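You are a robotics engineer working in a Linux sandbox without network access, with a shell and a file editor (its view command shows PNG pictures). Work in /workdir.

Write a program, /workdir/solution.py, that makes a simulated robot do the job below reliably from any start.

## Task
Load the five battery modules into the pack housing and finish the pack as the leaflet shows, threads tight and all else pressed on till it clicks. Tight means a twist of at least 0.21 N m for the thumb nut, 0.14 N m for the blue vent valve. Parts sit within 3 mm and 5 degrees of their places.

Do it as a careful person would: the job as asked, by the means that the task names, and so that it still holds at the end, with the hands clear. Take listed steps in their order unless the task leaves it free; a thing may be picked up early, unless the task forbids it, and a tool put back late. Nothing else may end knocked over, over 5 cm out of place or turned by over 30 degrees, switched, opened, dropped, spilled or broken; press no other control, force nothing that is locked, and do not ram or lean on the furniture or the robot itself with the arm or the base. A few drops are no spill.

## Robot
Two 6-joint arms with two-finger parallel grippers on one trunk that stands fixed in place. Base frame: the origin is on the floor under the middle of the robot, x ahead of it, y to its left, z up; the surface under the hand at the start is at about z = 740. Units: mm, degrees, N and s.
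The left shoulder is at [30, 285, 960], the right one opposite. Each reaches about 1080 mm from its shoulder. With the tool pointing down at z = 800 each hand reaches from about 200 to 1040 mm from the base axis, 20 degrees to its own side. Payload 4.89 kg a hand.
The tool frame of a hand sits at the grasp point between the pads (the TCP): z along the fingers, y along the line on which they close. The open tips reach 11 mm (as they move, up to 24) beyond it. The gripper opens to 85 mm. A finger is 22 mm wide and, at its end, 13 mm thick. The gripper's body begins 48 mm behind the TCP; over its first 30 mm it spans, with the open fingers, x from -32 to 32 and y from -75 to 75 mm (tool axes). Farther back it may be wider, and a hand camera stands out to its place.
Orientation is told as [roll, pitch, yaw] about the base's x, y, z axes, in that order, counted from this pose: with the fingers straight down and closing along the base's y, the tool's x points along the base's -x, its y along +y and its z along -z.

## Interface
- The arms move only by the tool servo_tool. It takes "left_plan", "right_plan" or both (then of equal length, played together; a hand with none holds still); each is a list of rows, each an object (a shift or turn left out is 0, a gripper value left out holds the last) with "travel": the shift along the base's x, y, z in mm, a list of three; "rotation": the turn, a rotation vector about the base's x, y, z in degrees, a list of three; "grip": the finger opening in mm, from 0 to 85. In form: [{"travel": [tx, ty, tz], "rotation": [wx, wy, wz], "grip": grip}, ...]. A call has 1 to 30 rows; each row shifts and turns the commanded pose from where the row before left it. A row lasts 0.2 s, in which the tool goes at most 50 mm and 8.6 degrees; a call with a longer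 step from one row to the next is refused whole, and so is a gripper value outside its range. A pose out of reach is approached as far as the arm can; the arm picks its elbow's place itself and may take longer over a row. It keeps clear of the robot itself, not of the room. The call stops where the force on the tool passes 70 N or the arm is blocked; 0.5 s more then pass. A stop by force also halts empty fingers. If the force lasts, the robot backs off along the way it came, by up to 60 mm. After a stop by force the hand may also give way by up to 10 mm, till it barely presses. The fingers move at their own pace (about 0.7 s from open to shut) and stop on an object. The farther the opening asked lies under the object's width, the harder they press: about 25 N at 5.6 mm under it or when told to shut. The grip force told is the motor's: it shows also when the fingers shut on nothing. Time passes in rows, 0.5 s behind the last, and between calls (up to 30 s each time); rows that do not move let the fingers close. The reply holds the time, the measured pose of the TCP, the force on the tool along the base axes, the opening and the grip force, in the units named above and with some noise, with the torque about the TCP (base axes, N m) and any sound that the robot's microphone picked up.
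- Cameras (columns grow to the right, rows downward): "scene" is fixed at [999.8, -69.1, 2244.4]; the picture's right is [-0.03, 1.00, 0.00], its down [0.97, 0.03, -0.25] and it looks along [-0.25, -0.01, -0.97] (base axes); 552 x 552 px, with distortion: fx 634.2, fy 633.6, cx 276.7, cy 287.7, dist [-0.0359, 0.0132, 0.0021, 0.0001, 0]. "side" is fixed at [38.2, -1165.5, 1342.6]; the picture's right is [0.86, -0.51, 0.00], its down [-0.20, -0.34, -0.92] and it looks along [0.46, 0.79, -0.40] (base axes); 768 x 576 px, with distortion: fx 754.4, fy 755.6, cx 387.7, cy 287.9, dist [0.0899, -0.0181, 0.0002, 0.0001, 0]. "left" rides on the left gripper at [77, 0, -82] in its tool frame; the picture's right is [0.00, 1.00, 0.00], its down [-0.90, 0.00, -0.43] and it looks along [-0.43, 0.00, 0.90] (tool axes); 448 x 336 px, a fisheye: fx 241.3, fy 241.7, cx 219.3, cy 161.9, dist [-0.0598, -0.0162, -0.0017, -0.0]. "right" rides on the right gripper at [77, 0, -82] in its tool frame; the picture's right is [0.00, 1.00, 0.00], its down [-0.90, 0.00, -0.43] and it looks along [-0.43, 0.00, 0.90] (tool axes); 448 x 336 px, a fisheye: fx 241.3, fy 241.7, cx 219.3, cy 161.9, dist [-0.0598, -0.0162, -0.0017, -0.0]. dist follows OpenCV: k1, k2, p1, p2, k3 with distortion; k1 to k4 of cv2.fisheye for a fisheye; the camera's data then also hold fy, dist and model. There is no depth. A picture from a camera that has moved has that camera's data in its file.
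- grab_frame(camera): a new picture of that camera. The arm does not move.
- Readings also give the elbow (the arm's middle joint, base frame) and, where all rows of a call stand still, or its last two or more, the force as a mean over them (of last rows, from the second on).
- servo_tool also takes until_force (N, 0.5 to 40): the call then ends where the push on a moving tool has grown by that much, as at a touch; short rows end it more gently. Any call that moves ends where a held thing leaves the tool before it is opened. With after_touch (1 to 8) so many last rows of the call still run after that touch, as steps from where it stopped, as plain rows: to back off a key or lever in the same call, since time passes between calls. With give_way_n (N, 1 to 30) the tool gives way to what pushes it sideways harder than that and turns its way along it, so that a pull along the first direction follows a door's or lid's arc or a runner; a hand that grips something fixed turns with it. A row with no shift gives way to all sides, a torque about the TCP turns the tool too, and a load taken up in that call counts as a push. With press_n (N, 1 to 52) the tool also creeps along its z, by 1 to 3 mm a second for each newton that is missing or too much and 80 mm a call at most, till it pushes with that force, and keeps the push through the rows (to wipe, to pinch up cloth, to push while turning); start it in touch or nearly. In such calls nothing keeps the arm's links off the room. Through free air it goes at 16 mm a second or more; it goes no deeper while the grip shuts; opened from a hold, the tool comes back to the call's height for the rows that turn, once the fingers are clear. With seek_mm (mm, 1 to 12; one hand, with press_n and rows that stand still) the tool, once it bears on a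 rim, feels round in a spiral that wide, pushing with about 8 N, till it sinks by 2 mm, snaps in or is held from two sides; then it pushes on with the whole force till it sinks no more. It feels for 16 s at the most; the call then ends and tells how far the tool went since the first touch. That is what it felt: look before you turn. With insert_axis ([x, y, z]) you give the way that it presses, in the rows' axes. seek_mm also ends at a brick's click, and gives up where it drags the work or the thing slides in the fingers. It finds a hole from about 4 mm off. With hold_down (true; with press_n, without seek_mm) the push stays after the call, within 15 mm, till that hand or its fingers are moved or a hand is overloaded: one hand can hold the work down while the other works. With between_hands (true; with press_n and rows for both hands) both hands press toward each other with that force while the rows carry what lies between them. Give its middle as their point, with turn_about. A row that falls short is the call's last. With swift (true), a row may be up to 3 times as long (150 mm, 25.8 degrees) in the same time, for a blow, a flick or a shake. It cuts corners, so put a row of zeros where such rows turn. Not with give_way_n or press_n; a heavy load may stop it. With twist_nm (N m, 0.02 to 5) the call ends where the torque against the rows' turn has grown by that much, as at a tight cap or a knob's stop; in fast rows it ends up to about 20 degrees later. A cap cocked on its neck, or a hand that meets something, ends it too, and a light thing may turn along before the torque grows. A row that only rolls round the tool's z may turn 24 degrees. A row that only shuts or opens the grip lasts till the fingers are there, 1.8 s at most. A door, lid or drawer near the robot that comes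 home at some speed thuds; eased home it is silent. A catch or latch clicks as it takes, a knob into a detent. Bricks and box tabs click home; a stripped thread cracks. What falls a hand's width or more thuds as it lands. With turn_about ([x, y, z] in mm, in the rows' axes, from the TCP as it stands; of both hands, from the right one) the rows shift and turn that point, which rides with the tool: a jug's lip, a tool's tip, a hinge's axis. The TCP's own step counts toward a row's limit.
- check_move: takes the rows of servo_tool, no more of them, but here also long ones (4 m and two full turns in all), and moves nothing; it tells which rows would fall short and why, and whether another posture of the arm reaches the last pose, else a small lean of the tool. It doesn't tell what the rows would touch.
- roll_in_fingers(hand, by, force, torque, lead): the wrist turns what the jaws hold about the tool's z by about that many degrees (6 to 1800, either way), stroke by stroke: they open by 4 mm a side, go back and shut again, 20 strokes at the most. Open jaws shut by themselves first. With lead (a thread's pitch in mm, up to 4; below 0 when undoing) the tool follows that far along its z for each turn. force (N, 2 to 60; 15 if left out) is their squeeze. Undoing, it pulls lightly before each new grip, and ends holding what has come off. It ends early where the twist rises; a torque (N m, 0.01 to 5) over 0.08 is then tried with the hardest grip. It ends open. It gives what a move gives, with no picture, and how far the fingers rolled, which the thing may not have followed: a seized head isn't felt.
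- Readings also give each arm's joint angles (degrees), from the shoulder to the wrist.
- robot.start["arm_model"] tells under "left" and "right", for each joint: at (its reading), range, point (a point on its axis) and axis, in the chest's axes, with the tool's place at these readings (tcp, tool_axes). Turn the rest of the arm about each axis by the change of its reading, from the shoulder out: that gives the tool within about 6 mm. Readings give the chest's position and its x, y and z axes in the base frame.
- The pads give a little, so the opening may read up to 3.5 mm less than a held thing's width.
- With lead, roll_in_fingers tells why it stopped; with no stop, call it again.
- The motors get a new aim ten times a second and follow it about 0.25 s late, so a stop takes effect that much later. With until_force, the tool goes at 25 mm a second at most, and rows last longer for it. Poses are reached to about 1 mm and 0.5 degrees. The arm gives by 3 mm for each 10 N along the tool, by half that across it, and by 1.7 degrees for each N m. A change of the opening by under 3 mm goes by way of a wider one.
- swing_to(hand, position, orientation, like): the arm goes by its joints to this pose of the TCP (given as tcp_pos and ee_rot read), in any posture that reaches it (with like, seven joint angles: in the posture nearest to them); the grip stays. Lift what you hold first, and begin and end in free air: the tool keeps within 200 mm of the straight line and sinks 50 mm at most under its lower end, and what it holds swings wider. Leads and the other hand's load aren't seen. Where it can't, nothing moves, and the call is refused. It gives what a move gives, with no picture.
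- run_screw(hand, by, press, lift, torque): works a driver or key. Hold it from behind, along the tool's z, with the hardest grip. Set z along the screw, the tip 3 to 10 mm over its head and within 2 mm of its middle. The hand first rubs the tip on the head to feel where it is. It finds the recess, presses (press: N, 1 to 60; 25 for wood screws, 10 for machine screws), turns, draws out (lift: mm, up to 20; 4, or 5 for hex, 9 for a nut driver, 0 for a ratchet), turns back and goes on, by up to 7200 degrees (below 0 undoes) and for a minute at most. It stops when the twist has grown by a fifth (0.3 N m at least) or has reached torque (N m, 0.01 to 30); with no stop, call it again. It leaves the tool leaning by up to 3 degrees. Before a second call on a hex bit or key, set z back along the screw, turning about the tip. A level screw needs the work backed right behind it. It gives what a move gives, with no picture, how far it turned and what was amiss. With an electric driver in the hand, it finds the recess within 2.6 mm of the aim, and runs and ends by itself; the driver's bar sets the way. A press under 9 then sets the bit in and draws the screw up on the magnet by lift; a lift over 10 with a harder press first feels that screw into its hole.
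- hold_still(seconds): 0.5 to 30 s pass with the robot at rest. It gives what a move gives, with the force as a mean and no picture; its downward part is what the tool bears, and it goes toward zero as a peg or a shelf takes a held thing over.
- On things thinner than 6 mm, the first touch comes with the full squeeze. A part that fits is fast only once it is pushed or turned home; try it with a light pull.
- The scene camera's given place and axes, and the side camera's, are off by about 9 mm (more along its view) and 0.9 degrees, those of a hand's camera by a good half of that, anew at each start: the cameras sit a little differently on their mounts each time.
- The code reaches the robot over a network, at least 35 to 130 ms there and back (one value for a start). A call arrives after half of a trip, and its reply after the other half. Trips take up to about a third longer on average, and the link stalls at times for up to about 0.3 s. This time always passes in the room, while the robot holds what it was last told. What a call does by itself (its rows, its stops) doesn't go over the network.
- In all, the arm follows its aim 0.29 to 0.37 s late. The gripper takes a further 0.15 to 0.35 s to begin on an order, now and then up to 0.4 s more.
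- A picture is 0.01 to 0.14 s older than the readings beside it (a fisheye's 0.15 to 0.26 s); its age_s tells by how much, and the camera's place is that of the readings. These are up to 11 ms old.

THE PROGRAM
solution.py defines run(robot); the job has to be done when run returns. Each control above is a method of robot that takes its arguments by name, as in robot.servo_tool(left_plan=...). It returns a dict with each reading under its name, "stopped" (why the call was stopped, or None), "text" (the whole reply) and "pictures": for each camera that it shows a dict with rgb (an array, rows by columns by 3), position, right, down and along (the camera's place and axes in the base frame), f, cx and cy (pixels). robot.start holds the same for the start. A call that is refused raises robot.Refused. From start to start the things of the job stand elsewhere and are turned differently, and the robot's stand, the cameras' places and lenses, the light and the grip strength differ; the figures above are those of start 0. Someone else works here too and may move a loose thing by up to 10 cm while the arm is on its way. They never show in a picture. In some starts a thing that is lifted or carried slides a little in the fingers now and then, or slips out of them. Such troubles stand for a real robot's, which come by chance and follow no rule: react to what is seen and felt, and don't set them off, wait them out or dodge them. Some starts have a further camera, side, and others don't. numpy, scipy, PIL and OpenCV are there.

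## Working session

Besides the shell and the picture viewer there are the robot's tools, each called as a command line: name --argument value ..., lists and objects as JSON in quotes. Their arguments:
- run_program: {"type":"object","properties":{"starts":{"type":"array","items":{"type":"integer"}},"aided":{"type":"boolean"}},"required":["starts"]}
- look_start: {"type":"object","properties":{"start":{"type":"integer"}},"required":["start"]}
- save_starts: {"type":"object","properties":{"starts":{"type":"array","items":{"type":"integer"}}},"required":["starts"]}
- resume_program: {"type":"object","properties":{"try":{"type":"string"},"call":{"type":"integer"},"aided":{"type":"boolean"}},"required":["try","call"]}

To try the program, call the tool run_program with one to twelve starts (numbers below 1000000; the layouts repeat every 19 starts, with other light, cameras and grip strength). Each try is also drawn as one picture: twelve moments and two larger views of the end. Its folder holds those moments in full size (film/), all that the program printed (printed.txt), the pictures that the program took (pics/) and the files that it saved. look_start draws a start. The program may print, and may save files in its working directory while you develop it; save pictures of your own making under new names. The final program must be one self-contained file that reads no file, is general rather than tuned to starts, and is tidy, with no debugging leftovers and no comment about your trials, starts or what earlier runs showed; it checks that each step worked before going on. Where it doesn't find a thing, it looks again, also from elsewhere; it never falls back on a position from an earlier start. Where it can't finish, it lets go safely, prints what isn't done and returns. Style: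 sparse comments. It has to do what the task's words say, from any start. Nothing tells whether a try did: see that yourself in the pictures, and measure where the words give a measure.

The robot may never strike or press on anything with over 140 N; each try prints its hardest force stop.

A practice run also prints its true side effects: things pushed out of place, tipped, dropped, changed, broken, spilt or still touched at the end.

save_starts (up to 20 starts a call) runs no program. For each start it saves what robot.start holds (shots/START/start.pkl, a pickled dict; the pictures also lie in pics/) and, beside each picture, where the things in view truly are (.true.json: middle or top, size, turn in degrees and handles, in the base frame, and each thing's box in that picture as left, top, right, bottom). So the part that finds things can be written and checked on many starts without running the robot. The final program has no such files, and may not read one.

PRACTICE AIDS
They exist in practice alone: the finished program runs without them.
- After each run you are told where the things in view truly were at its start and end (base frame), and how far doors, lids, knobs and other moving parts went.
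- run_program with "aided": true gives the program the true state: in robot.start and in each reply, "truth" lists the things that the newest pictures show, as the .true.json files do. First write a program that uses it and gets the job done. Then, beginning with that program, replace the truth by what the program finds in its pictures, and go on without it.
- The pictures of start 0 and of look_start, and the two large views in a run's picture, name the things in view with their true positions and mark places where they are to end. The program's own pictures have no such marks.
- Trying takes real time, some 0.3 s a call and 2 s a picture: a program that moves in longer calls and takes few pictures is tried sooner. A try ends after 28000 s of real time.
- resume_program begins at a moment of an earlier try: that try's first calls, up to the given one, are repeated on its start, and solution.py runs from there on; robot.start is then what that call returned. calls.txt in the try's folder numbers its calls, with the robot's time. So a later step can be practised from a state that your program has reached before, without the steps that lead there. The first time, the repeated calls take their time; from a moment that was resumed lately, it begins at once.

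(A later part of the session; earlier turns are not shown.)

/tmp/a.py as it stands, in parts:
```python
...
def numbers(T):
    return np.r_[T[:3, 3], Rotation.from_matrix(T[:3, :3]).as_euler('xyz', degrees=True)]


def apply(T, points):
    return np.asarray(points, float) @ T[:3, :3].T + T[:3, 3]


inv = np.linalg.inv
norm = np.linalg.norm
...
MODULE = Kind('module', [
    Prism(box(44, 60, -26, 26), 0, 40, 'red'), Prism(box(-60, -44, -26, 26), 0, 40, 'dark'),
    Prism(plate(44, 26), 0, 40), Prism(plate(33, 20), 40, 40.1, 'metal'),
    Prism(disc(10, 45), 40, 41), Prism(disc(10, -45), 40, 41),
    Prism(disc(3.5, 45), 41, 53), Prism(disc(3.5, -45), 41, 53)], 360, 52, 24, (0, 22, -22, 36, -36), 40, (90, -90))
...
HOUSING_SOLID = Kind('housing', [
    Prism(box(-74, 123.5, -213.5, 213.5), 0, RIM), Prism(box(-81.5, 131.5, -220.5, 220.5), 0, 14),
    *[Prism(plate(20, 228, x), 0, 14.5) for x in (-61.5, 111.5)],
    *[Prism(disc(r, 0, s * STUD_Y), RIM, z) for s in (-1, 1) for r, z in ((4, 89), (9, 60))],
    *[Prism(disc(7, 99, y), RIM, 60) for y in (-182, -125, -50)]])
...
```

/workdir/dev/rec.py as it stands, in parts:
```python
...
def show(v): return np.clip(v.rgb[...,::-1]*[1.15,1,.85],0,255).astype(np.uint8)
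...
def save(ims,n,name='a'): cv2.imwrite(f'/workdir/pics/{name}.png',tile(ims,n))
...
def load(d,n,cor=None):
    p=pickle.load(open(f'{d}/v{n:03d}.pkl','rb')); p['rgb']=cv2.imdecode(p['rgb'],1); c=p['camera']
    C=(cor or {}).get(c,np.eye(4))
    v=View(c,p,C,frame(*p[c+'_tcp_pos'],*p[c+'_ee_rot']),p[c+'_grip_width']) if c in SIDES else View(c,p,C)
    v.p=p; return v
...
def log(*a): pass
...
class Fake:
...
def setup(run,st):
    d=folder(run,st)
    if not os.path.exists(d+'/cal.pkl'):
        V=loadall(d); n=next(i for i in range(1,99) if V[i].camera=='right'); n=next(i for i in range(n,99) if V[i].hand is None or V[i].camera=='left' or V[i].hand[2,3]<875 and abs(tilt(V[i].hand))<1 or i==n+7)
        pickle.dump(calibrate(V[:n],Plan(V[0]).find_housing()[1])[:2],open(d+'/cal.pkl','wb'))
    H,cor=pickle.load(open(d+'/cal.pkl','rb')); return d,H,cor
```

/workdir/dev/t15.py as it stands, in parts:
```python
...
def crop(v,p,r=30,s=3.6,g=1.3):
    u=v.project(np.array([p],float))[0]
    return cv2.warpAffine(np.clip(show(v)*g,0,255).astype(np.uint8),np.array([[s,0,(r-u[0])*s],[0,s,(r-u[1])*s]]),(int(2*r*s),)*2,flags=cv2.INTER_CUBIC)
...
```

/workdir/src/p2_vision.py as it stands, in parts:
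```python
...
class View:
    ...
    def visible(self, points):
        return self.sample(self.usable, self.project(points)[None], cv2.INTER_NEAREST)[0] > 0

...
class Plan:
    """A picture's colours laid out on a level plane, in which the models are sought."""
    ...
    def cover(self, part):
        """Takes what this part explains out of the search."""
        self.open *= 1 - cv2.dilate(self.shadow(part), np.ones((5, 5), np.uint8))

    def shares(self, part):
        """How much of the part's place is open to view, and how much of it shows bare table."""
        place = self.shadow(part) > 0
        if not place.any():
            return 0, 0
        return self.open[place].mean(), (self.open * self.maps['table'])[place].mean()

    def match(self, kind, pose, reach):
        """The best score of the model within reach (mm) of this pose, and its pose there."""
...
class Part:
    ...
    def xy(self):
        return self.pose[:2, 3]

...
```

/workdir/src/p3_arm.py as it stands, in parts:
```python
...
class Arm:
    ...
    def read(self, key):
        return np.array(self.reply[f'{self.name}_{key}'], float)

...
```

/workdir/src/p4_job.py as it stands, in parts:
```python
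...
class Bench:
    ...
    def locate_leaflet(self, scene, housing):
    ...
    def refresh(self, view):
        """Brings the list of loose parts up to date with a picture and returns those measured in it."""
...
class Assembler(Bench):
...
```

```bash
cd /workdir; cat dev/x3.py; echo ------; cat dev/x2.py; echo ------; cat dev/rec.py; echo -----; cat dev/t15.py; echo ----; cat dev/t17.py; cat dev/ends.py; cat dev/drops.py; ls runs | tail -40
```

```text
class Test(Assembler):
    def tip(self, step, part, variant):
        change = variant.righted[1]; pts = self.obstacles(but=part); best = None
        for e, hold in turning_holds(variant)[:60]:
            for spin in ([0, 180] if part.kind.period == 180 else [0] if part.kind.period else range(0, 360, 30)):
                for arm in self.arms:
                    h = frame(yaw=spin) @ inv(change) @ hold
                    p = Part(Kind('', part.kind.prisms, 0, variant.width), part.pose)
                    r = min(8, self.room_for(arm, p, h, pts))
                    if r > 2 and (best is None or e - r < best[0]): best = (e - r, arm, part.pose @ h, hold)
        if best is None: raise Trouble('no tip')
        _, arm, hand, hold = best
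        self.visit(arm, hand); arm.grip(variant.width + SPARE); goal = arm.unwound(hand); arm.line_up(goal + 45 * UP)
        if arm.go(goal, pace=5, rest=1, until_force=5): raise Trouble('met')
        arm.grip(variant.width - 12); arm.rest(2); self.loose.remove(part)
        arm.held = Load(variant, inv(hold), part.pose, variant.width); self.set_down(arm, step)
        return arm, self.loose[-1]
    def shots(self, arm, part):
        log('PLACED', part.kind.name, part.kind.roll, numbers(part.pose))
        for yaw in (-135, -45, 45, 135):
            hand = frame(*part.xy, self.table + part.kind.top + 40, yaw=yaw + 10)
            if arm.reaches(hand) and self.room(arm, self.aloft(arm, hand), 85, self.leaflet_points) > 15:
                self.visit(arm, hand, 85)
                if self.room(arm, hand, 85, self.obstacles()) > 10: arm.go(arm.unwound(hand))
                arm.look()
        log('END')
    def toss(self, step, roll):
        arm, _ = self.pick(step)
        hand = self.free_spot(arm, step); xy = hand[:2, 3]
        spots = self.spots[(self.spots[:, 0] < 800) & (self.spots[:, 1] * arm.side > 250) & (abs(self.spots[:, 1]) < 560) & (self.spots[:, 0] > 470)]
        xy = spots[np.argmax(cKDTree(self.obstacles()[:, :2]).query(spots)[0])]
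        self.visit(arm, frame(*xy, self.table + 60, roll, 0, 0)); arm.grip(85); arm.held = None; arm.rest(8)
        self.upset.add(step.kind); self.refresh(self.clear_view())
        part = min((p for p in self.loose if p.kind.upright is step.kind), key=lambda p: norm(p.xy - xy))
        self.shots(arm, part)
def run(robot):
    t = Test(robot); t.get_bearings()
    for kind, rolls in PLAN:
        step = next(s for s in JOB if s.kind is kind)
        try:
            t.recover(step)
            if kind is LINK:
                for roll in rolls: t.toss(step, roll)
                continue
            arm, _ = t.pick(step); t.set_down(arm, step); part = t.loose[-1]; t.shots(arm, part)
            for roll in rolls:
                arm, part = t.tip(step, part, next(k for k in kind.tipped if k.roll == roll)); t.shots(arm, part)
        except Trouble as e:
            print(kind.name, 'FAILED', e)
    t.scene()
------


class Test(Assembler):
    def truth(self, kind, xy):
        o = self.robot.r.grab_frame(camera='scene'); self.robot.calls += 1
        return [(t['centre'], t['yaw'], t['tilt']) for t in o.get('truth') or [] if kind.name in t['name'] and norm(t['centre'][:2] - xy) < 400 and (t['tilt'] > 3 or norm(t['centre'][:2] - xy) < 90)]
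    def toss(self, step, rng):
        arm, _ = self.pick(step)
        spots = self.spots[(self.spots[:, 0] < 800) & (self.spots[:, 1] * arm.side > 250) & (abs(self.spots[:, 1]) < 560) & (self.spots[:, 0] > 470)]
        gap = cKDTree(self.obstacles()[:, :2]).query(spots)[0]; xy = spots[np.argmax(gap)]
        hand = frame(*xy, self.table + 60, rng.uniform(-TOSS, TOSS), rng.uniform(-TOSS, TOSS), rng.uniform(-90, 90) + 20 * arm.side)
        self.visit(arm, hand)
        arm.play([{'grip': 85, 'travel': [3, 3, 0]}] + [{'travel': [3, 3, 0]}] * 3); arm.sync(); arm.held = None; arm.rest(8)
        self.upset.add(step.kind)
        self.refresh(self.clear_view())
        near = [p for p in self.loose if p.kind.upright is step.kind and norm(p.xy - xy) < 200]
        at = min(near, key=lambda p: norm(p.xy - xy)).xy if near else xy
        log('TOSSED', step.kind.name, xy, self.truth(step.kind, xy), [(p.kind.roll, round(p.trust, 2), numbers(p.pose).round().tolist()) for p in near])
        for yaw in (0, 90 * arm.side, -90 * arm.side):
            hand = frame(*at, self.table + 124, yaw=yaw)
            if arm.reaches(hand) and self.room(arm, hand, 85, self.leaflet_points) > 15:
                self.visit(arm, hand, 85); found = self.refresh(arm.look())
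                log('SEEN', [(p.kind.name, p.kind.roll, round(p.trust, 2), numbers(p.pose).round().tolist()) for p in found if norm(p.xy - at) < 60])
        return at
    def right(self, step):
        arm, _ = self.fetch(step); self.set_down(arm, step)
def run(robot):
    global TURNING
    t = Test(robot); t.get_bearings(); rng = np.random.default_rng(int(t.housing[0, 3] + t.housing[1, 3] * 7) % 1000)
    for kind in KINDS:
        step = next(s for s in JOB if s.kind is kind)
        try:
            TURNING = 200; t.recover(step); at = t.toss(step, rng); TURNING = -100
            if any(p.kind.roll for p in t.loose if p.kind.upright is kind):
                t.insist(t.right, step)
                t.refresh(t.clear_view()); log('RESULT', kind.name, t.truth(kind, t.loose[-1].xy))
                print(kind.name, 'righted')
        except Trouble as e:
            print(kind.name, 'FAILED', e)
        t.upset.discard(kind)
    for arm in t.arms: t.recover(step); t.park(arm)
    t.scene()
------
import sys,json,time,pickle,glob,os
exec(''.join(open(f).read() for f in sorted(glob.glob('/workdir/src/p[0-9]*.py'))))
np.set_printoptions(precision=2,suppress=True,linewidth=190,legacy='1.25')
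NAMES={'small battery module':MODULE,'black clamp bar':BAR,'thumb nut':NUT,'orange busbar link':LINK,'red pole cover':RED_COVER,'black pole cover':BLACK_COVER,'yellow coolant cap':COOLANT_CAP}
PAL={'table':(120,90,60),'red':(0,0,255),'orange':(0,140,255),'yellow':(0,255,255),'green':(0,180,0),'blue':(255,0,0),'dark':(0,0,0),'white':(255,255,255)}
def labelimg(v):
    m=v.colours(); im=np.zeros(v.rgb.shape,np.uint8)
    for k,c in PAL.items(): im[m[k]]=c
    im[v.usable==0]=(90,0,90); return im
def show(v): return np.clip(v.rgb[...,::-1]*[1.15,1,.85],0,255).astype(np.uint8)
def overlay(v,parts,s=1,im=None):
    im=cv2.resize(show(v) if im is None else im,None,fx=s,fy=s,interpolation=cv2.INTER_CUBIC)
    for k,T in parts:
        e=k.edges(apply(inv(T),v.eye))
        if not len(e): continue
        for u in v.project(apply(T,e[:,:3])): cv2.circle(im,tuple((((u+.5)*s-.5)*16).astype(int)),8,(0,255,0),-1,16,4)
    return im
def tile(ims,n):
    ims=list(ims); ims=[cv2.resize(i,ims[0].shape[1::-1]) for i in ims]
    while len(ims)%n: ims.append(np.zeros_like(ims[0]))
    return np.vstack([np.hstack(ims[i:i+n]) for i in range(0,len(ims),n)])
def save(ims,n,name='a'): cv2.imwrite(f'/workdir/pics/{name}.png',tile(ims,n))
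def folder(run,start): return f'/workdir/runs/{run:03d}_start{start}'
def load(d,n,cor=None):
    p=pickle.load(open(f'{d}/v{n:03d}.pkl','rb')); p['rgb']=cv2.imdecode(p['rgb'],1); c=p['camera']
    C=(cor or {}).get(c,np.eye(4))
    v=View(c,p,C,frame(*p[c+'_tcp_pos'],*p[c+'_ee_rot']),p[c+'_grip_width']) if c in SIDES else View(c,p,C)
    v.p=p; return v
def loadall(d,cor=None): return [load(d,n,cor) for n in range(len(glob.glob(d+'/v*.pkl')))]
def zoom(v,kind,T,r=55,s=3.4,span=3,centre=None):
    u=v.project(apply(T,[[0,0,kind.top/2] if centre is None else centre]))[0]; M=np.array([[s,0,(r-u[0])*s],[0,s,(r-u[1])*s]])
    im=cv2.warpAffine(show(v),M,(int(2*r*s),)*2,flags=cv2.INTER_CUBIC)
    e=kind.edges(apply(inv(T),v.eye)); E=np.c_[apply(T,e[:,:3]),e[:,3:6]@T[:3,:3].T,e[:,6:9]@T[:3,:3].T,e[:,9:]]; E=E[v.visible(E[:,:3])]
    if len(E):
        px,n,seen=v.measure(E,span)
        for q in v.project(E[:,:3]): cv2.circle(im,tuple(((M@[*q,1])*16).astype(int)),16,(255,0,255),-1,16,4)
        for q in px[seen]: cv2.circle(im,tuple(((M@[*q,1])*16).astype(int)),16,(0,255,0),-1,16,4)
    return im
def log(*a): pass
KIT={s.kind:sum(t.kind is s.kind for t in JOB) for s in JOB}
class Fake:
    def __init__(s,n): s.start=pickle.load(open(f'/workdir/shots/{n%19}/start.pkl','rb'))
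def setup(run,st):
    d=folder(run,st)
    if not os.path.exists(d+'/cal.pkl'):
        V=loadall(d); n=next(i for i in range(1,99) if V[i].camera=='right'); n=next(i for i in range(n,99) if V[i].hand is None or V[i].camera=='left' or V[i].hand[2,3]<875 and abs(tilt(V[i].hand))<1 or i==n+7)
        pickle.dump(calibrate(V[:n],Plan(V[0]).find_housing()[1])[:2],open(d+'/cal.pkl','wb'))
    H,cor=pickle.load(open(d+'/cal.pkl','rb')); return d,H,cor
-----
from rec import *
import re
def views_after(d,word,count):
    L=open(d+'/log.txt').read().split('\n'); i=next(k for k,l in enumerate(L) if l.startswith('TOSSED '+word))
    return [int(x.split()[2]) for x in L[i:] if ' view ' in x and 'scene' not in x][:count]
def crop(v,p,r=30,s=3.6,g=1.3):
    u=v.project(np.array([p],float))[0]
    return cv2.warpAffine(np.clip(show(v)*g,0,255).astype(np.uint8),np.array([[s,0,(r-u[0])*s],[0,s,(r-u[1])*s]]),(int(2*r*s),)*2,flags=cv2.INTER_CUBIC)
if __name__=='__main__':
  ims=[]
  for st,word,p,r,g in ((1,'thumb',(815,577,750),30,1.2),(1,'link',(521,-343,750),70,1.2),(1,'vent',(878,-440,750),30,1.4),(1,'red',(910,331,750),30,1.2),(1,'cool',(741,258,750),30,1.2),(5,'black',(752,-310,750),30,2.2)):
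    d,H,cor=setup(21,st); ns=views_after(d,word,6); print(word,ns)
    ims+=[crop(load(d,n,cor),p,r,108/r,g) for n in (ns+ns)[:6]]
  save(ims,6)
----
from rec import *
ims=[]
d,H,cor=setup(21,1); ims+= [show(load(d,n,cor)) for n in (61,63)]
d,H,cor=setup(22,24); L=open(d+'/log.txt').read().split('\n')
for i,l in enumerate(L):
    if 'force on' in l and float(l.split()[21])<5 and float(l.split()[6])<830:
        n=int([x for x in L[:i] if ' view ' in x][-1].split()[2]); ims.append(show(load(d,n,cor))); print(n,l[:70])
save(ims,3)
from rec import *
for d in sorted(sum([glob.glob(f'/workdir/runs/{int(r):03d}_*') for r in sys.argv[1:]],[])):
    p=pickle.load(open(sorted(glob.glob(d+'/v*.pkl'))[-1],'rb'))
    print(d[-11:],p['camera'],' '.join(f"{t['name'].split()[-1][:3]}{t['centre'][2]:.0f}" +(f"/{t['tilt']}" if t['tilt']>2 else '') for t in p['truth'] or []))
from rec import *
import re
ims=[]
for d in sorted(sum([glob.glob(f'/workdir/runs/{int(r):03d}_*') for r in sys.argv[1:]],[])):
    L=open(d+'/log.txt').read().split('\n')
    for i,l in enumerate(L):
        if l.startswith('DROP'):
            g=max(k for k in range(i) if L[k].startswith('GRIP')); t0=[float(x.split()[1]) for x in L[:g] if x.startswith('   #') and 'view' not in x][-1]
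            k=next(k for k in range(g,i) if L[k].startswith('   #') and 'view' not in L[k] and ('left the tool' in L[k] or k==i-1))
            n=int(next(x for x in L[i:] if ' view ' in x).split()[2]); v=load(d,n)
            print(d[-11:],l[:75],'dt',round(float(L[k].split()[1])-t0,1),'calls',k-g,'view',n,[x[x.index('heard'):][:12] for x in L[k:i+3] if 'heard' in x])
            ims.append(show(v))
save(ims,3)
013_start76
014_start1
014_start10
014_start11
014_start12
014_start17
014_start2
014_start3
014_start5
014_start6
014_start7
014_start8
014_start9
015_start1
015_start2
016_start0
017_start1
017_start12
017_start2
017_start5
017_start6
017_start9
018_start10
018_start11
018_start13
018_start14
018_start15
018_start16
018_start18
018_start3
018_start4
018_start7
018_start8
018_start9
019_start13
020_start2
021_start1
021_start5
022_start2
022_start24
```

View /workdir/start0/pics/000_scene.png

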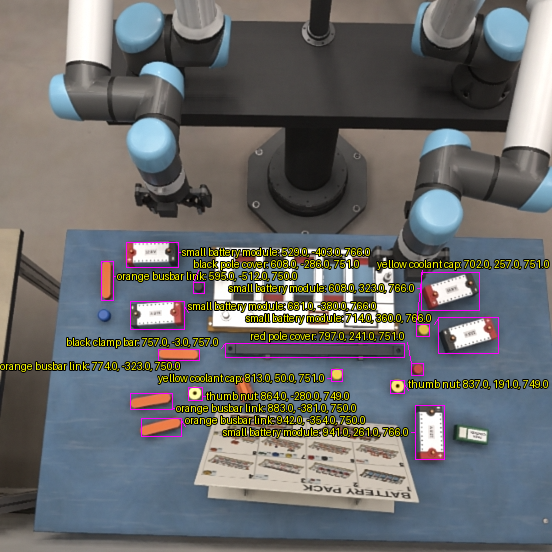

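```bash
cd /workdir; grep -n "PLACED\|END\|TROUBLE\|GRIP\|force on" runs/022_start24/log.txt | cut -c1-200 | tail -42; python - <<'E'
import pickle
s=pickle.load(open('/workdir/shots/0/start.pkl','rb'))
import numpy as np
for k,v in s['arm_model']['left'].items(): print(k,np.round(v,2).tolist())
E
```

```text
150:   #144 269.1 r 16 634.2 -218.7 839.5 R -0.8 -3.2 30.9 F -0.1 1.6 2.7 M 0.05 0.08 0.0 g 14.0 25.5 stopped in row 3 (right hand): the force on the tool changed by as much as was asked; the commande
153:PLACED service plug 0 [630.0, -220.0, 740.42, 0.0, 0.0, 31.29]
174:END
182:   #174 310.0 r 10 634.5 -226.3 800.9 R 0.0 -43.1 121.2 F 0.5 0.3 0.7 M -0.04 0.0 0.01 g 61.6 0.2 stopped in row 5 (right hand): the force on the tool changed by as much as was asked; the commande
195:GRIP controller 0 True [-0.71, 0.0, -36.48, 0.0, 0.0, 180.0] seen [-0.43, -0.28, 0.33, 0.04, 1.14, -0.04] 0.91 0.93
199:   #190 340.1 l 16 611.1 540.8 776.9 R 0.0 0.0 16.7 F -0.2 -0.1 0.1 M 0.01 0.02 -0.01 g 34.0 26.0 stopped in row 15 (left hand): the force on the tool changed by as much as was asked; the commande
202:PLACED controller 0 [610.0, 540.0, 740.42, 0.0, 0.0, -163.31]
223:END
238:   #227 404.7 l 16 616.3 541.1 760.7 R 0.0 48.1 16.8 F 0.1 -0.2 0.3 M 0.05 -0.02 0.0 g 72.2 25.8 stopped in row 15 (left hand): the force on the tool changed by as much as was asked; the commanded
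241:PLACED controller -90 [610.0, 540.0, 740.42, 0.0, 0.0, -163.31]
262:END
274:GRIP coolant cap 0 True [0.24, 0.0, -33.19, 0.0, 0.2, 0.0] seen [-1.14, 0.16, 0.87, 0.0, 0.79, -0.0] 0.97 0.56
278:   #264 462.9 l 16 769.8 478.7 773.7 R -0.3 -0.5 89.9 F 0.3 -0.8 0.0 M 0.0 -0.02 -0.04 g 23.4 25.5 stopped in row 15 (left hand): the force on the tool changed by as much as was asked; the command
281:PLACED coolant cap 0 [770.0, 480.0, 740.42, 0.0, 0.0, 90.0]
302:END
316:   #300 528.3 l 16 770.2 475.1 768.0 R 0.1 -44.0 -90.1 F 0.7 0.3 0.6 M -0.01 -0.01 0.0 g 24.3 26.4 stopped in row 15 (left hand): the force on the tool changed by as much as was asked; the command
319:PLACED coolant cap 90 [770.0, 460.0, 740.42, 0.0, 0.0, 90.0]
340:END
353:GRIP thumb nut 0 True [-0.76, 0.0, -31.18, 0.0, 0.1, 0.0] seen [-0.63, 0.21, 0.22, -0.0, 1.64, 0.0] 0.94 0.57
357:   #338 590.0 l 16 809.5 321.3 771.5 R -0.2 -0.1 134.8 F 0.1 0.4 0.4 M 0.02 -0.03 0.0 g 28.8 26.3 hardest press of base, trunk or arm so far: 263 N | stopped in row 16 (left hand): the force on th
360:PLACED thumb nut 0 [810.0, 320.0, 740.42, 0.0, 0.0, 135.0]
378:END
393:   #372 654.9 l 16 821.3 331.9 766.1 R 0.2 -43.8 -135.1 F -0.5 -0.4 0.9 M 0.03 0.02 0.03 g 28.8 25.7 hardest press of base, trunk or arm so far: 263 N | stopped in row 16 (left hand): the force on
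396:PLACED thumb nut 90 [810.0, 320.0, 740.42, 0.0, 0.0, 45.0]
417:END
430:GRIP red pole cover 0 True [0.59, 0.0, -30.99, 0.0, 0.1, 0.0] seen [0.41, 0.25, -0.06, 0.01, -0.82, 0.0] 0.96 0.61
434:   #410 714.7 l 16 830.8 118.7 771.7 R 0.0 -0.1 90.1 F -0.6 0.2 1.3 M -0.05 -0.02 0.01 g 22.8 25.9 hardest press of base, trunk or arm so far: 263 N | stopped in row 15 (left hand): the force on t
437:PLACED red pole cover 0 [830.0, 120.0, 740.42, 0.0, 0.0, 90.0]
458:END
474:   #448 783.2 l 16 837.5 152.4 766.9 R -0.2 -44.0 -119.5 F 0.0 0.4 0.4 M 0.0 -0.02 -0.01 g 23.5 25.8 hardest press of base, trunk or arm so far: 263 N | stopped in row 16 (left hand): the force on
477:PLACED red pole cover 90 [830.0, 140.0, 740.42, 0.0, 0.0, 60.0]
498:END
512:   #484 845.0 l 20 730.4 -183.5 810.3 R 0.1 0.1 89.9 F -0.3 0.1 1.0 M -0.02 0.01 0.03 g 36.7 0.8 hardest press of base, trunk or arm so far: 263 N | stopped in row 13 (left hand): the force on the
526:GRIP link 0 True [0.19, 0.0, -32.89, 0.0, 0.0, 0.0] seen [0.06, 0.25, -0.03, 0.03, 0.26, -0.06] 0.94 0.62
534:PLACED link 180 [708.66, 498.12, 740.42, 0.0, 0.0, 1.7]
551:END
563:GRIP link 0 True [-0.63, 0.0, -33.88, 0.0, -0.1, 180.0] seen [-0.12, -0.24, -0.03, 0.0, -0.55, -0.04] 0.97 0.85
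571:PLACED link 0 [668.3, -342.37, 740.42, 0.0, 0.0, 34.25]
587:END
599:GRIP link 0 True [0.88, 0.0, -34.68, 0.0, 0.1, 0.0] seen [0.04, 0.2, 0.47, -0.01, -0.05, -0.04] 1.0 0.62
607:PLACED link 180 [550.96, -373.92, 740.42, 0.0, 0.0, -1.6]
620:END
at [12.42, 18.52, 0.0, 81.45, 99.99, 89.98, 12.42]
range [[-170.0, 170.0], [-95.0, 112.0], [0.0, 0.0], [2.0, 164.0], [-66.0, 273.0], [-170.0, 170.0], [-175.0, 175.0]]
point [[60.0, 420.0, 0.0], [30.3, 285.2, 0.0], [30.3, 285.2, 0.0], [190.3, 384.1, 403.0], [567.4, 301.1, 335.1], [540.1, 177.1, 335.1], [637.7, 155.5, 235.1]]
axis [[0.0, 0.0, -1.0], [0.22, 0.98, 0.0], [0.0, 0.0, 0.0], [0.22, 0.98, 0.0], [-0.22, -0.98, 0.0], [0.98, -0.22, 0.0], [-0.0, 0.0, 1.0]]Traceback (most recent call last):
  File "<stdin>", line 4, in <module>
    return _wrapfunc(a, 'round', decimals=decimals, out=out)
    return _wrapit(obj, method, *args, **kwds)
    result = getattr(arr, method)(*args, **kwds)
numpy._core._exceptions._UFuncOutputCastingError: Cannot cast ufunc 'multiply' output from dtype('float64') to dtype('bool') with casting rule 'same_kind'
```

```bash
cd /workdir; grep -n "hardest press" runs/022_start24/log.txt | head -2 | cut -c1-300; sed -n 340,358p runs/022_start24/log.txt | cut -c1-150; sed -n 146,153p runs/022_start24/log.txt | cut -c1-250; cd dev; python - <<'E'
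from rec import *
d,H,cor=setup(22,24); print(numbers(H)); print(apply(inv(H),[630,-220,740]))
E
grep -l "hardest press" ../runs/*/log.txt
```

```text
342:   #324 562.9 l 13 745.1 454.5 922.7 R -76.2 -0.3 133.6 F -0.5 -0.8 0.7 M 0.0 -0.01 -0.01 g 84.8 0.0 the left forearm leant on something, up to 283 N | hardest press of base, trunk or arm so far: 263 N | stopped in row 13 (left hand): the arm was blocked (forearm on something outside); the comma
343:   #325 567.5 l 10 816.2 321.9 864.3 R -0.2 -0.2 135.3 F -0.7 0.1 0.4 M 0.03 0.04 0.01 g 84.8 0.0 hardest press of base, trunk or arm so far: 263 N
END
   #323 558.7 l 2 772.5 460.5 865.2 R -0.2 0.1 144.9 F 0.7 -0.2 0.6 M -0.01 0.0 0.01 g 84.8 0.1 
   #324 562.9 l 13 745.1 454.5 922.7 R -76.2 -0.3 133.6 F -0.5 -0.8 0.7 M 0.0 -0.01 -0.01 g 84.8 0.0 the left forearm leant on something, up to 283 N 
   #325 567.5 l 10 816.2 321.9 864.3 R -0.2 -0.2 135.3 F -0.7 0.1 0.4 M 0.03 0.04 0.01 g 84.8 0.0 hardest press of base, trunk or arm so far: 263 N
   #326 568.6 l 2 816.2 322.1 864.1 R -0.1 -0.1 135.2 F -0.2 0.2 -0.1 M 0.04 0.01 0.02 g 84.8 0.1 hardest press of base, trunk or arm so far: 263 N
   #327 view 51 left
   #328 571.5 l 1 817.6 323.4 864.2 R -0.1 -0.1 134.8 F -0.5 -0.1 0.6 M -0.01 -0.02 0.01 g 84.8 0.2 hardest press of base, trunk or arm so far: 263 N
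   #329 573.1 l 1 817.7 323.4 864.1 R -0.1 -0.1 134.7 F -0.8 -0.2 0.1 M 0.0 0.01 0.01 g 39.4 0.0 hardest press of base, trunk or arm so far: 263 N
   #330 577.8 l 20 818.6 325.0 771.6 R -0.1 -0.1 134.8 F -0.4 1.1 -0.4 M -0.01 -0.01 -0.02 g 39.4 0.1 hardest press of base, trunk or arm so far: 263 
   #331 579.4 l 1 818.6 325.0 771.6 R -0.1 -0.1 134.8 F -0.4 0.0 -0.4 M 0.04 -0.03 -0.02 g 28.8 26.1 hardest press of base, trunk or arm so far: 263 N
   #332 580.5 l 2 818.6 325.0 771.6 R -0.1 -0.1 134.8 F 0.0 1.0 -0.5 M 0.02 -0.03 -0.02 g 28.8 25.5 hardest press of base, trunk or arm so far: 263 N
   #333 581.6 l 2 818.6 325.0 771.6 R -0.1 -0.1 134.8 F 0.7 0.6 -0.7 M 0.02 -0.01 -0.01 g 28.8 26.5 hardest press of base, trunk or arm so far: 263 N
   #334 view 52 left
GRIP thumb nut 0 True [-0.76, 0.0, -31.18, 0.0, 0.1, 0.0] seen [-0.63, 0.21, 0.22, -0.0, 1.64, 0.0] 0.94 0.57
   #335 583.6 l 5 817.1 324.5 871.5 R -0.1 -0.1 134.8 F -0.1 -0.2 -0.3 M 0.01 0.0 -0.02 g 28.8 25.8 hardest press of base, trunk or arm so far: 263 N
   #336 584.6 l 1 808.6 321.4 872.5 R -0.2 -0.1 134.8 F -0.6 0.1 -0.9 M 0.02 -0.03 -0.03 g 28.8 25.5 hardest press of base, trunk or arm so far: 263 N
   #337 586.3 l 5 809.5 321.1 802.0 R -0.1 -0.1 134.8 F -0.3 0.1 -0.9 M 0.0 0.05 0.04 g 28.8 25.4 hardest press of base, trunk or arm so far: 263 N
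   #338 590.0 l 16 809.5 321.3 771.5 R -0.2 -0.1 134.8 F 0.1 0.4 0.4 M 0.02 -0.03 0.0 g 28.8 26.3 hardest press of base, trunk or arm so far: 263 N | 
   #339 591.0 l 1 809.5 321.3 771.5 R -0.1 -0.1 134.8 F 0.5 0.6 0.3 M -0.03 0.01 0.02 g 28.8 25.6 hardest press of base, trunk or arm so far: 263 N
GRIP service plug 0 True [-1.06, 0.0, -50.17, 0.0, 1.4, 0.0] seen [0.21, 0.33, -0.05, 0.01, -0.05, -0.04] 0.72 0.65
   #141 264.8 r 5 603.1 -390.9 892.1 R -0.8 -1.4 31.0 F 0.5 0.3 -1.2 M -0.01 -0.01 0.0 g 14.0 25.6 
   #142 266.3 r 4 630.0 -220.0 891.7 R -1.0 -2.9 30.9 F 0.1 1.0 -0.1 M 0.0 0.05 -0.02 g 14.0 25.3 
   #143 268.1 r 5 633.7 -218.3 839.3 R -1.0 -3.2 30.9 F 0.4 3.5 39.7 M 0.03 0.44 -0.05 g 14.0 26.0 
   #144 269.1 r 16 634.2 -218.7 839.5 R -0.8 -3.2 30.9 F -0.1 1.6 2.7 M 0.05 0.08 0.0 g 14.0 25.5 stopped in row 3 (right hand): the force on the tool changed by as much as was asked; the commanded pose now l
   #145 270.1 r 1 634.3 -218.8 839.6 R -1.0 -3.2 30.9 F -0.5 0.0 2.9 M -0.03 0.06 0.01 g 14.0 25.7 
   #146 271.4 r 1 634.7 -218.7 838.5 R -1.0 -3.2 30.9 F -0.6 0.1 0.5 M -0.01 -0.03 -0.03 g 27.7 0.2 
PLACED service plug 0 [630.0, -220.0, 740.42, 0.0, 0.0, 31.29]
[584.92  70.27 740.42   0.     0.     0.07]
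[  44.71 -290.33   -0.42]
../runs/022_start24/log.txt
```

```bash
cd /workdir; sed -n 125,175p runs/022_start24/log.txt | grep view; cd dev; python - <<'E'
from rec import *
d,H,cor=setup(22,24)
L=open(d+'/log.txt').read().split('\n')
ns=[int(x.split()[2]) for x in L[120:175] if ' view ' in x]
print(ns)
save([show(load(d,n,cor)) for n in ns[:6]],3)
v=load(d,0,cor)
for t in v.p['truth']: print(t['name'],t['centre'])
v=load(d,ns[3],cor)
for t in v.p['truth']: print(t['name'],t['centre'])
E
```

```text
   #121 view 24 right
   #133 view 25 right
   #140 view 26 right
   #151 view 27 right
   #156 view 28 right
   #161 view 29 right
   #166 view 30 right
[24, 25, 26, 27, 28, 29, 30]
small battery module [524.0, 403.0, 766.0]
small battery module [628.0, 391.0, 766.0]
small battery module [718.0, 394.0, 766.0]
small battery module [543.0, -273.0, 766.0]
small battery module [620.0, -267.0, 766.0]
black clamp bar [765.0, 54.0, 757.0]
thumb nut [818.0, 323.0, 749.0]
thumb nut [828.0, 252.0, 749.0]
orange busbar link [853.0, -371.0, 750.0]
orange busbar link [759.0, -385.0, 750.0]
orange busbar link [820.0, -268.0, 750.0]
orange busbar link [844.0, 11.0, 750.0]
red pole cover [823.0, 124.0, 751.0]
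black pole cover [745.0, -260.0, 751.0]
yellow coolant cap [487.0, 247.0, 751.0]
yellow coolant cap [767.0, 494.0, 751.0]
small battery module [524.0, 403.0, 766.0]
small battery module [628.0, 391.0, 766.0]
small battery module [718.0, 394.0, 766.0]
small battery module [543.0, -273.0, 766.0]
small battery module [619.0, -268.0, 767.0]
black clamp bar [765.0, 53.0, 757.0]
thumb nut [818.0, 323.0, 749.0]
thumb nut [828.0, 252.0, 749.0]
orange busbar link [853.0, -371.0, 750.0]
orange busbar link [759.0, -385.0, 750.0]
orange busbar link [820.0, -268.0, 750.0]
orange busbar link [844.0, 11.0, 750.0]
red pole cover [823.0, 124.0, 751.0]
black pole cover [754.0, -245.0, 751.0]
yellow coolant cap [487.0, 247.0, 751.0]
yellow coolant cap [767.0, 494.0, 751.0]
```

View /workdir/pics/a.png

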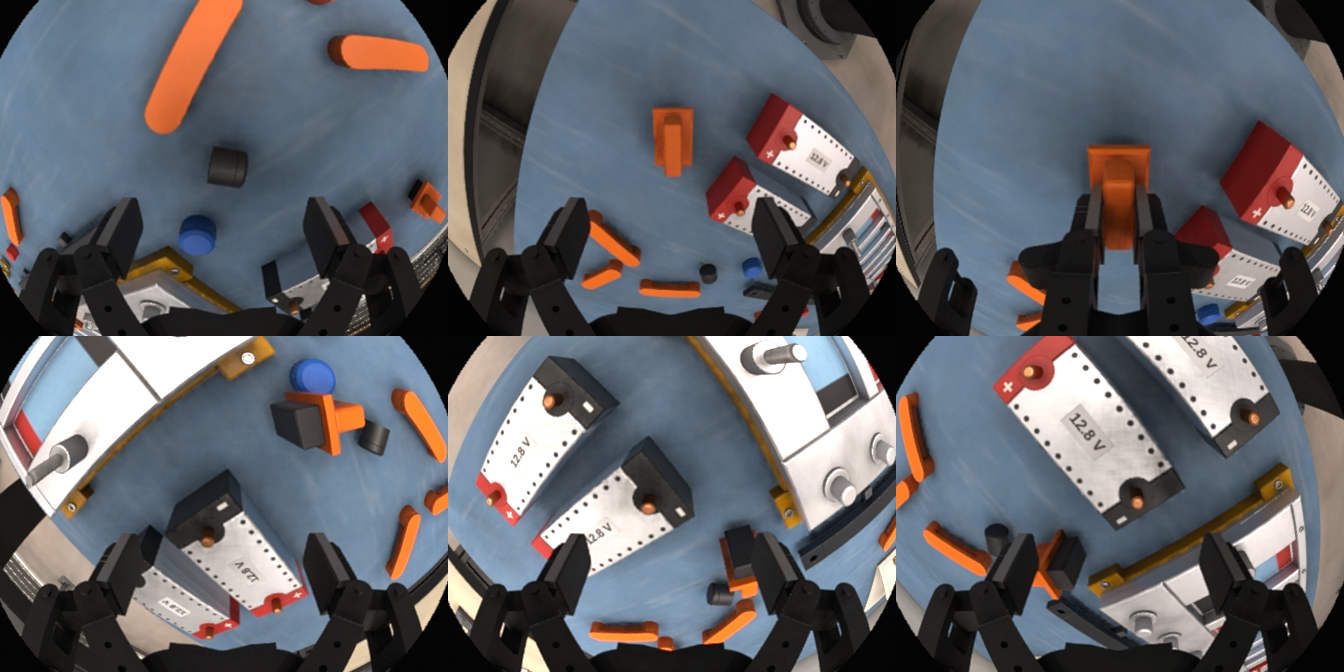

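```bash
cd /workdir/dev; cat > t18.py <<'E'
from rec import *
def bench(run,st):
    d,H,cor=setup(run,st)
    b=Assembler(Fake(st)); b.table,b.housing=H[2,3],H
    v=load(d,0,cor); b.locate_leaflet(v,H); b.fixed.append(Part(HOUSING_SOLID,H)); b.refresh(v)
    return b,d,cor
if __name__=='__main__':
    b,d,cor=bench(22,24)
    for n in (15,16,24,25):
        v=load(d,n,cor)
        pl=Plan(v,b.table)
        for p in [b.leaflet,*b.fixed]: pl.cover(p)
        print(n,[(p.xy.round().tolist(),np.round(pl.shares(p),2).tolist(),round(v.visible(p.points).mean(),2)) for p in b.loose if p.kind is MODULE and p.xy[1]<0])
        f=b.refresh(v)
        print('  ',[(p.kind.name,p.xy.round().tolist(),round(p.trust,2),p in f) for p in b.loose if p.xy[1]<0])
E
python t18.py; grep -n " view \|GRIP\|PLACED" ../runs/022_start24/log.txt | sed -n 14,34p | cut -c1-80
```

```text
15 [([543.0, -273.0], [0.0, 0.0], 0.0), ([621.0, -268.0], [0.1599999964237213, 0.12999999523162842], 0.07)]
   [('module', [543.0, -273.0], 0.81, False), ('link', [853.0, -372.0], 0.64, False), ('service plug', [603.0, -392.0], 0.75, False), ('link', [820.0, -269.0], 0.9, True), ('link', [759.0, -385.0], 0.81, True), ('vent valve', [717.0, -192.0], 0.95, True), ('black pole cover', [745.0, -260.0], 0.83, True)]
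16 [([543.0, -273.0], [0.0, 0.0], 0.0)]
   [('module', [543.0, -273.0], 0.81, False), ('link', [853.0, -372.0], 0.64, False), ('service plug', [603.0, -392.0], 0.75, False), ('link', [820.0, -269.0], 0.9, False), ('link', [759.0, -385.0], 0.81, False), ('vent valve', [717.0, -192.0], 0.95, False), ('black pole cover', [745.0, -260.0], 0.83, False)]
24 [([543.0, -273.0], [0.0, 0.0], 0.0)]
   [('module', [543.0, -273.0], 0.81, False), ('link', [853.0, -372.0], 0.64, False), ('service plug', [603.0, -392.0], 0.75, False), ('link', [820.0, -269.0], 0.9, False), ('link', [759.0, -385.0], 0.81, False), ('vent valve', [717.0, -192.0], 0.95, False), ('black pole cover', [755.0, -247.0], 0.36, True)]
25 [([543.0, -273.0], [0.9900000095367432, 0.03999999910593033], 1.0)]
   [('link', [853.0, -372.0], 0.64, False), ('link', [820.0, -269.0], 0.9, False), ('link', [759.0, -385.0], 0.81, False), ('vent valve', [717.0, -192.0], 0.95, False), ('black pole cover', [755.0, -247.0], 0.36, False), ('module', [542.0, -272.0], 0.65, True), ('service plug', [603.0, -391.0], 0.89, True)]
44:   #44 view 13 right
47:   #47 view 14 right
50:   #50 view 15 right
57:   #57 view 16 right
58:GRIP black pole cover 0 True [-2.02, 0.0, -32.98, 0.0, 0.2, 0.0] seen [-0.06,
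65:PLACED black pole cover 0 [750.0, -240.0, 740.42, 0.0, 0.0, 165.0]
71:   #69 view 17 right
76:   #74 view 18 right
81:   #79 view 19 right
86:   #84 view 20 right
105:PLACED black pole cover 90 [750.0, -240.0, 740.42, 0.0, 0.0, -135.0]
110:   #106 view 21 right
115:   #111 view 22 right
120:   #116 view 23 right
125:   #121 view 24 right
138:   #133 view 25 right
145:   #140 view 26 right
146:GRIP service plug 0 True [-1.06, 0.0, -50.17, 0.0, 1.4, 0.0] seen [0.21, 0.3
153:PLACED service plug 0 [630.0, -220.0, 740.42, 0.0, 0.0, 31.29]
158:   #151 view 27 right
163:   #156 view 28 right
```

```bash
cd /workdir/dev; grep -h "TOSSED" ../runs/021_start*/log.txt | cut -c1-260; cat > t19.py <<'E'
from rec import *
from t15 import crop
import re
def sets():
    out=[]
    for st in (2,24):
        d,H,cor=setup(22,st); L=open(d+'/log.txt').read().split('\n')
        for i,l in enumerate(L):
            if l.startswith('PLACED'):
                k=next(k for k in range(i,len(L)) if L[k].startswith('END'))
                ns=[int(x.split()[2]) for x in L[i:k] if ' view ' in x]
                name,roll,pose=re.match(r'PLACED (.*) (-?\d+) (\[.*\])',l).groups()
                out.append((22,st,name,int(roll),eval(pose),ns))
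    return out
if __name__=='__main__':
    for s in sets():
        d,H,cor=setup(*s[:2]); tr=[t for t in load(d,s[5][0]).p['truth'] if s[2] in t['name'] and norm(np.subtract(t['centre'][:2],s[4][:2]))<100] if s[5] else []
        print(s,[(t['centre'],t['yaw'],t['tilt']) for t in tr])
E
python t19.py; python t15.py
```

```text
TOSSED thumb nut [630.0, 540.0] [([815.0, 577.0, 749.0], 175.0, 180)] [(180, np.float64(0.8), [815.0, 579.0, 740.0, 0.0, 0.0, 0.0])]
TOSSED black pole cover [510.0, -420.0] [([384.0, -369.0, 11.0], 87.0, 90)] []
TOSSED link [510.0, -420.0] [([521.0, -343.0, 751.0], -124.0, 88)] [(180, np.float64(0.51), [522.0, -341.0, 740.0, 0.0, 0.0, 56.0])]
TOSSED controller [630.0, 540.0] [] [(0, np.float64(0.85), [623.0, 556.0, 740.0, 0.0, 0.0, 0.0])]
TOSSED service plug [790.0, -420.0] [] []
TOSSED vent valve [710.0, -420.0] [] [(0, np.float64(0.89), [876.0, -440.0, 740.0, 0.0, 0.0, 0.0])]
TOSSED red pole cover [790.0, 280.0] [([910.0, 331.0, 751.0], -117.0, 90)] [(0, np.float64(0.49), [909.0, 330.0, 740.0, 0.0, 0.0, 0.0])]
TOSSED coolant cap [790.0, 280.0] [([741.0, 258.0, 752.0], 33.0, 90)] [(0, np.float64(0.91), [740.0, 258.0, 740.0, 0.0, 0.0, 0.0]), (0, np.float64(0.69), [892.0, 348.0, 740.0, 0.0, 0.0, 0.0])]
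TOSSED thumb nut [710.0, 540.0] [] []
TOSSED black pole cover [730.0, -280.0] [([752.0, -310.0, 751.0], -171.0, 90)] [(90, np.float64(0.73), [751.0, -309.0, 740.0, 0.0, 0.0, -178.0])]
(22, 2, 'black pole cover', 0, [770.0, 20.0, 740.27, 0.0, 0.0, 165.0], [17, 18, 19, 20]) [([770.0, 20.0, 751.0], 26.0, 0)]
(22, 2, 'black pole cover', 90, [790.0, -20.0, 740.27, 0.0, 0.0, -75.0], [21, 22, 23, 24]) [([793.0, -19.0, 751.0], -165.0, 90)]
(22, 2, 'service plug', 0, [630.0, -480.0, 740.27, 0.0, 0.0, 126.74], [27, 28, 29]) []
(22, 2, 'service plug', 71, [630.0, -480.0, 740.27, 0.0, 0.0, -53.26], [30, 31, 32]) []
(22, 2, 'controller', 0, [770.0, 140.0, 740.27, 0.0, 0.0, -85.94], [35, 36, 37, 38]) []
(22, 2, 'thumb nut', 0, [810.0, 40.0, 740.27, 0.0, 0.0, 135.0], [41, 42, 43, 44]) [([811.0, 42.0, 749.0], -120.0, 0)]
(22, 2, 'red pole cover', 0, [790.0, -80.0, 740.27, 0.0, 0.0, 0.0], [49, 50, 51, 52]) [([789.0, -80.0, 751.0], -35.0, 0)]
(22, 2, 'red pole cover', 90, [770.0, -80.0, 740.27, 0.0, 0.0, 60.0], [53, 54, 55]) [([773.0, -82.0, 751.0], -30.0, 90)]
(22, 2, 'vent valve', 0, [550.0, -460.0, 740.27, 0.0, 0.0, 0.0], [58, 59, 60]) []
(22, 2, 'vent valve', 90, [550.0, -460.0, 740.27, 0.0, 0.0, -120.0], [61, 62, 63]) []
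(22, 2, 'link', 180, [797.8, -413.36, 740.27, 0.0, 0.0, 33.48], [67, 68, 69, 70]) [([798.0, -413.0, 750.0], 33.0, 180)]
(22, 2, 'link', 0, [778.31, -510.5, 740.27, 0.0, 0.0, 154.49], [74, 75, 76, 77]) [([798.0, -413.0, 750.0], 33.0, 180), ([779.0, -510.0, 750.0], -25.0, 0)]
(22, 2, 'link', 0, [786.29, -539.41, 740.27, 0.0, 0.0, 167.88], [81, 82, 83]) [([787.0, -540.0, 750.0], -12.0, 0)]
(22, 24, 'black pole cover', 0, [750.0, -240.0, 740.42, 0.0, 0.0, 165.0], [17, 18, 19, 20]) [([749.0, -240.0, 751.0], 126.0, 0)]
(22, 24, 'black pole cover', 90, [750.0, -240.0, 740.42, 0.0, 0.0, -135.0], [21, 22, 23, 24]) [([754.0, -245.0, 751.0], -46.0, 90)]
(22, 24, 'service plug', 0, [630.0, -220.0, 740.42, 0.0, 0.0, 31.29], [27, 28, 29, 30]) []
(22, 24, 'controller', 0, [610.0, 540.0, 740.42, 0.0, 0.0, -163.31], [33, 34, 35, 36]) []
(22, 24, 'controller', -90, [610.0, 540.0, 740.42, 0.0, 0.0, -163.31], [37, 38, 39, 40]) []
(22, 24, 'coolant cap', 0, [770.0, 480.0, 740.42, 0.0, 0.0, 90.0], [43, 44, 45, 46]) [([771.0, 478.0, 751.0], -163.0, 0)]
(22, 24, 'coolant cap', 90, [770.0, 460.0, 740.42, 0.0, 0.0, 90.0], [47, 48, 49, 50]) [([768.0, 459.0, 752.0], 0.0, 90)]
(22, 24, 'thumb nut', 0, [810.0, 320.0, 740.42, 0.0, 0.0, 135.0], [53, 54, 55, 56]) [([810.0, 320.0, 749.0], -150.0, 0), ([828.0, 252.0, 749.0], 39.0, 0)]
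(22, 24, 'thumb nut', 90, [810.0, 320.0, 740.42, 0.0, 0.0, 45.0], [57, 58, 59, 60]) [([809.0, 319.0, 754.0], 135.0, 90), ([828.0, 252.0, 749.0], 39.0, 0)]
(22, 24, 'red pole cover', 0, [830.0, 120.0, 740.42, 0.0, 0.0, 90.0], [63, 64, 65, 66]) [([831.0, 120.0, 751.0], -90.0, 0)]
(22, 24, 'red pole cover', 90, [830.0, 140.0, 740.42, 0.0, 0.0, 60.0], [67, 68, 69, 70]) [([827.0, 140.0, 751.0], 151.0, 90)]
(22, 24, 'link', 180, [708.66, 498.12, 740.42, 0.0, 0.0, 1.7], [77, 78, 79, 80]) [([709.0, 498.0, 750.0], -178.0, 180)]
(22, 24, 'link', 0, [668.3, -342.37, 740.42, 0.0, 0.0, 34.25], [84, 85, 86, 87]) [([668.0, -341.0, 750.0], 34.0, 0)]
(22, 24, 'link', 180, [550.96, -373.92, 740.42, 0.0, 0.0, -1.6], [91, 92, 93, 94]) [([550.0, -371.0, 750.0], 178.0, 180)]
thumb [18, 19, 20, 21, 22, 23]
link [37, 38, 39, 40, 41, 42]
vent [60, 61, 62, 63, 64, 65]
red [73, 74, 75, 77, 78, 79]
cool [77, 78, 79, 80, 81, 82]
black [24, 25, 26, 27, 28, 29]
```

View /workdir/pics/a.png

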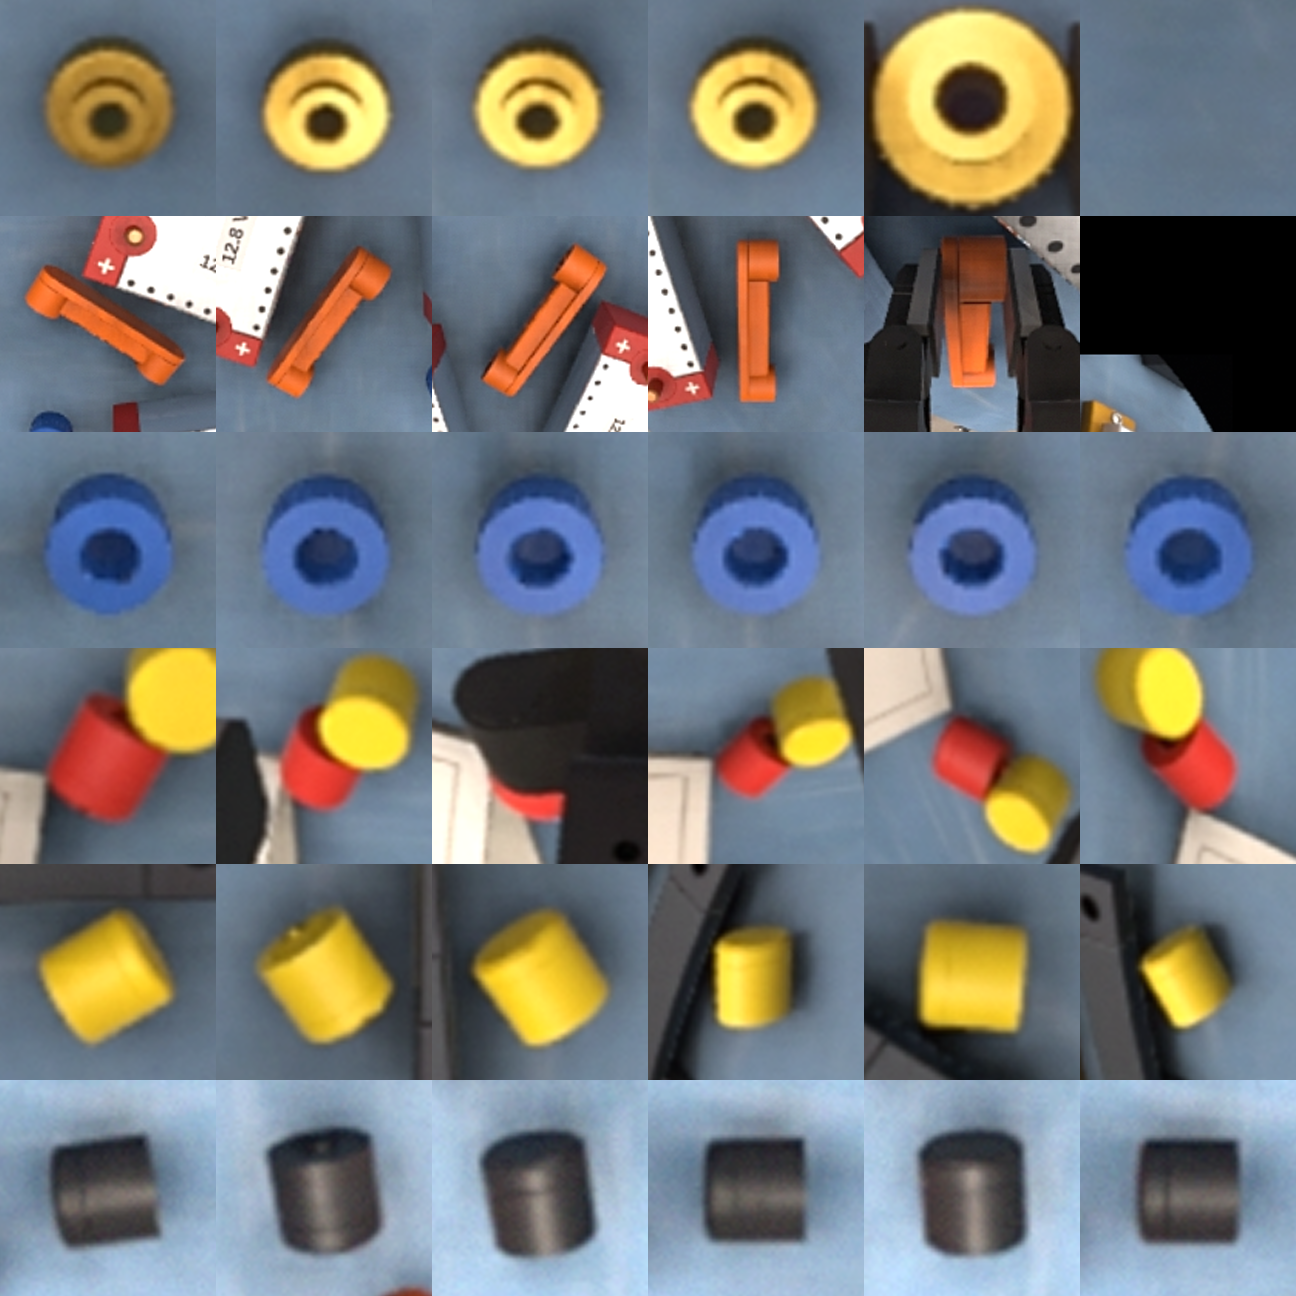

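```bash
cd /workdir/dev; cat > t20.py <<'E'
from rec import *
from t15 import crop, views_after
from t19 import sets
ims=[]
for run,st,ns,p,r in ((22,24,[77,78,79,80],(709,498,750),75),(22,2,[67,68,69,70],(798,-413,750),75),(22,2,[30,31,32,29],(630,-480,755),55),(22,24,[37,38,39,40],(610,540,755),70),(22,24,[57,58,59,60],(810,320,755),36)):
    d,H,cor=setup(run,st); ims+=[crop(load(d,n,cor),p,r,130/r,1.25) for n in ns]
save(ims,4)
E
python t20.py
```

```text
(no output)
```

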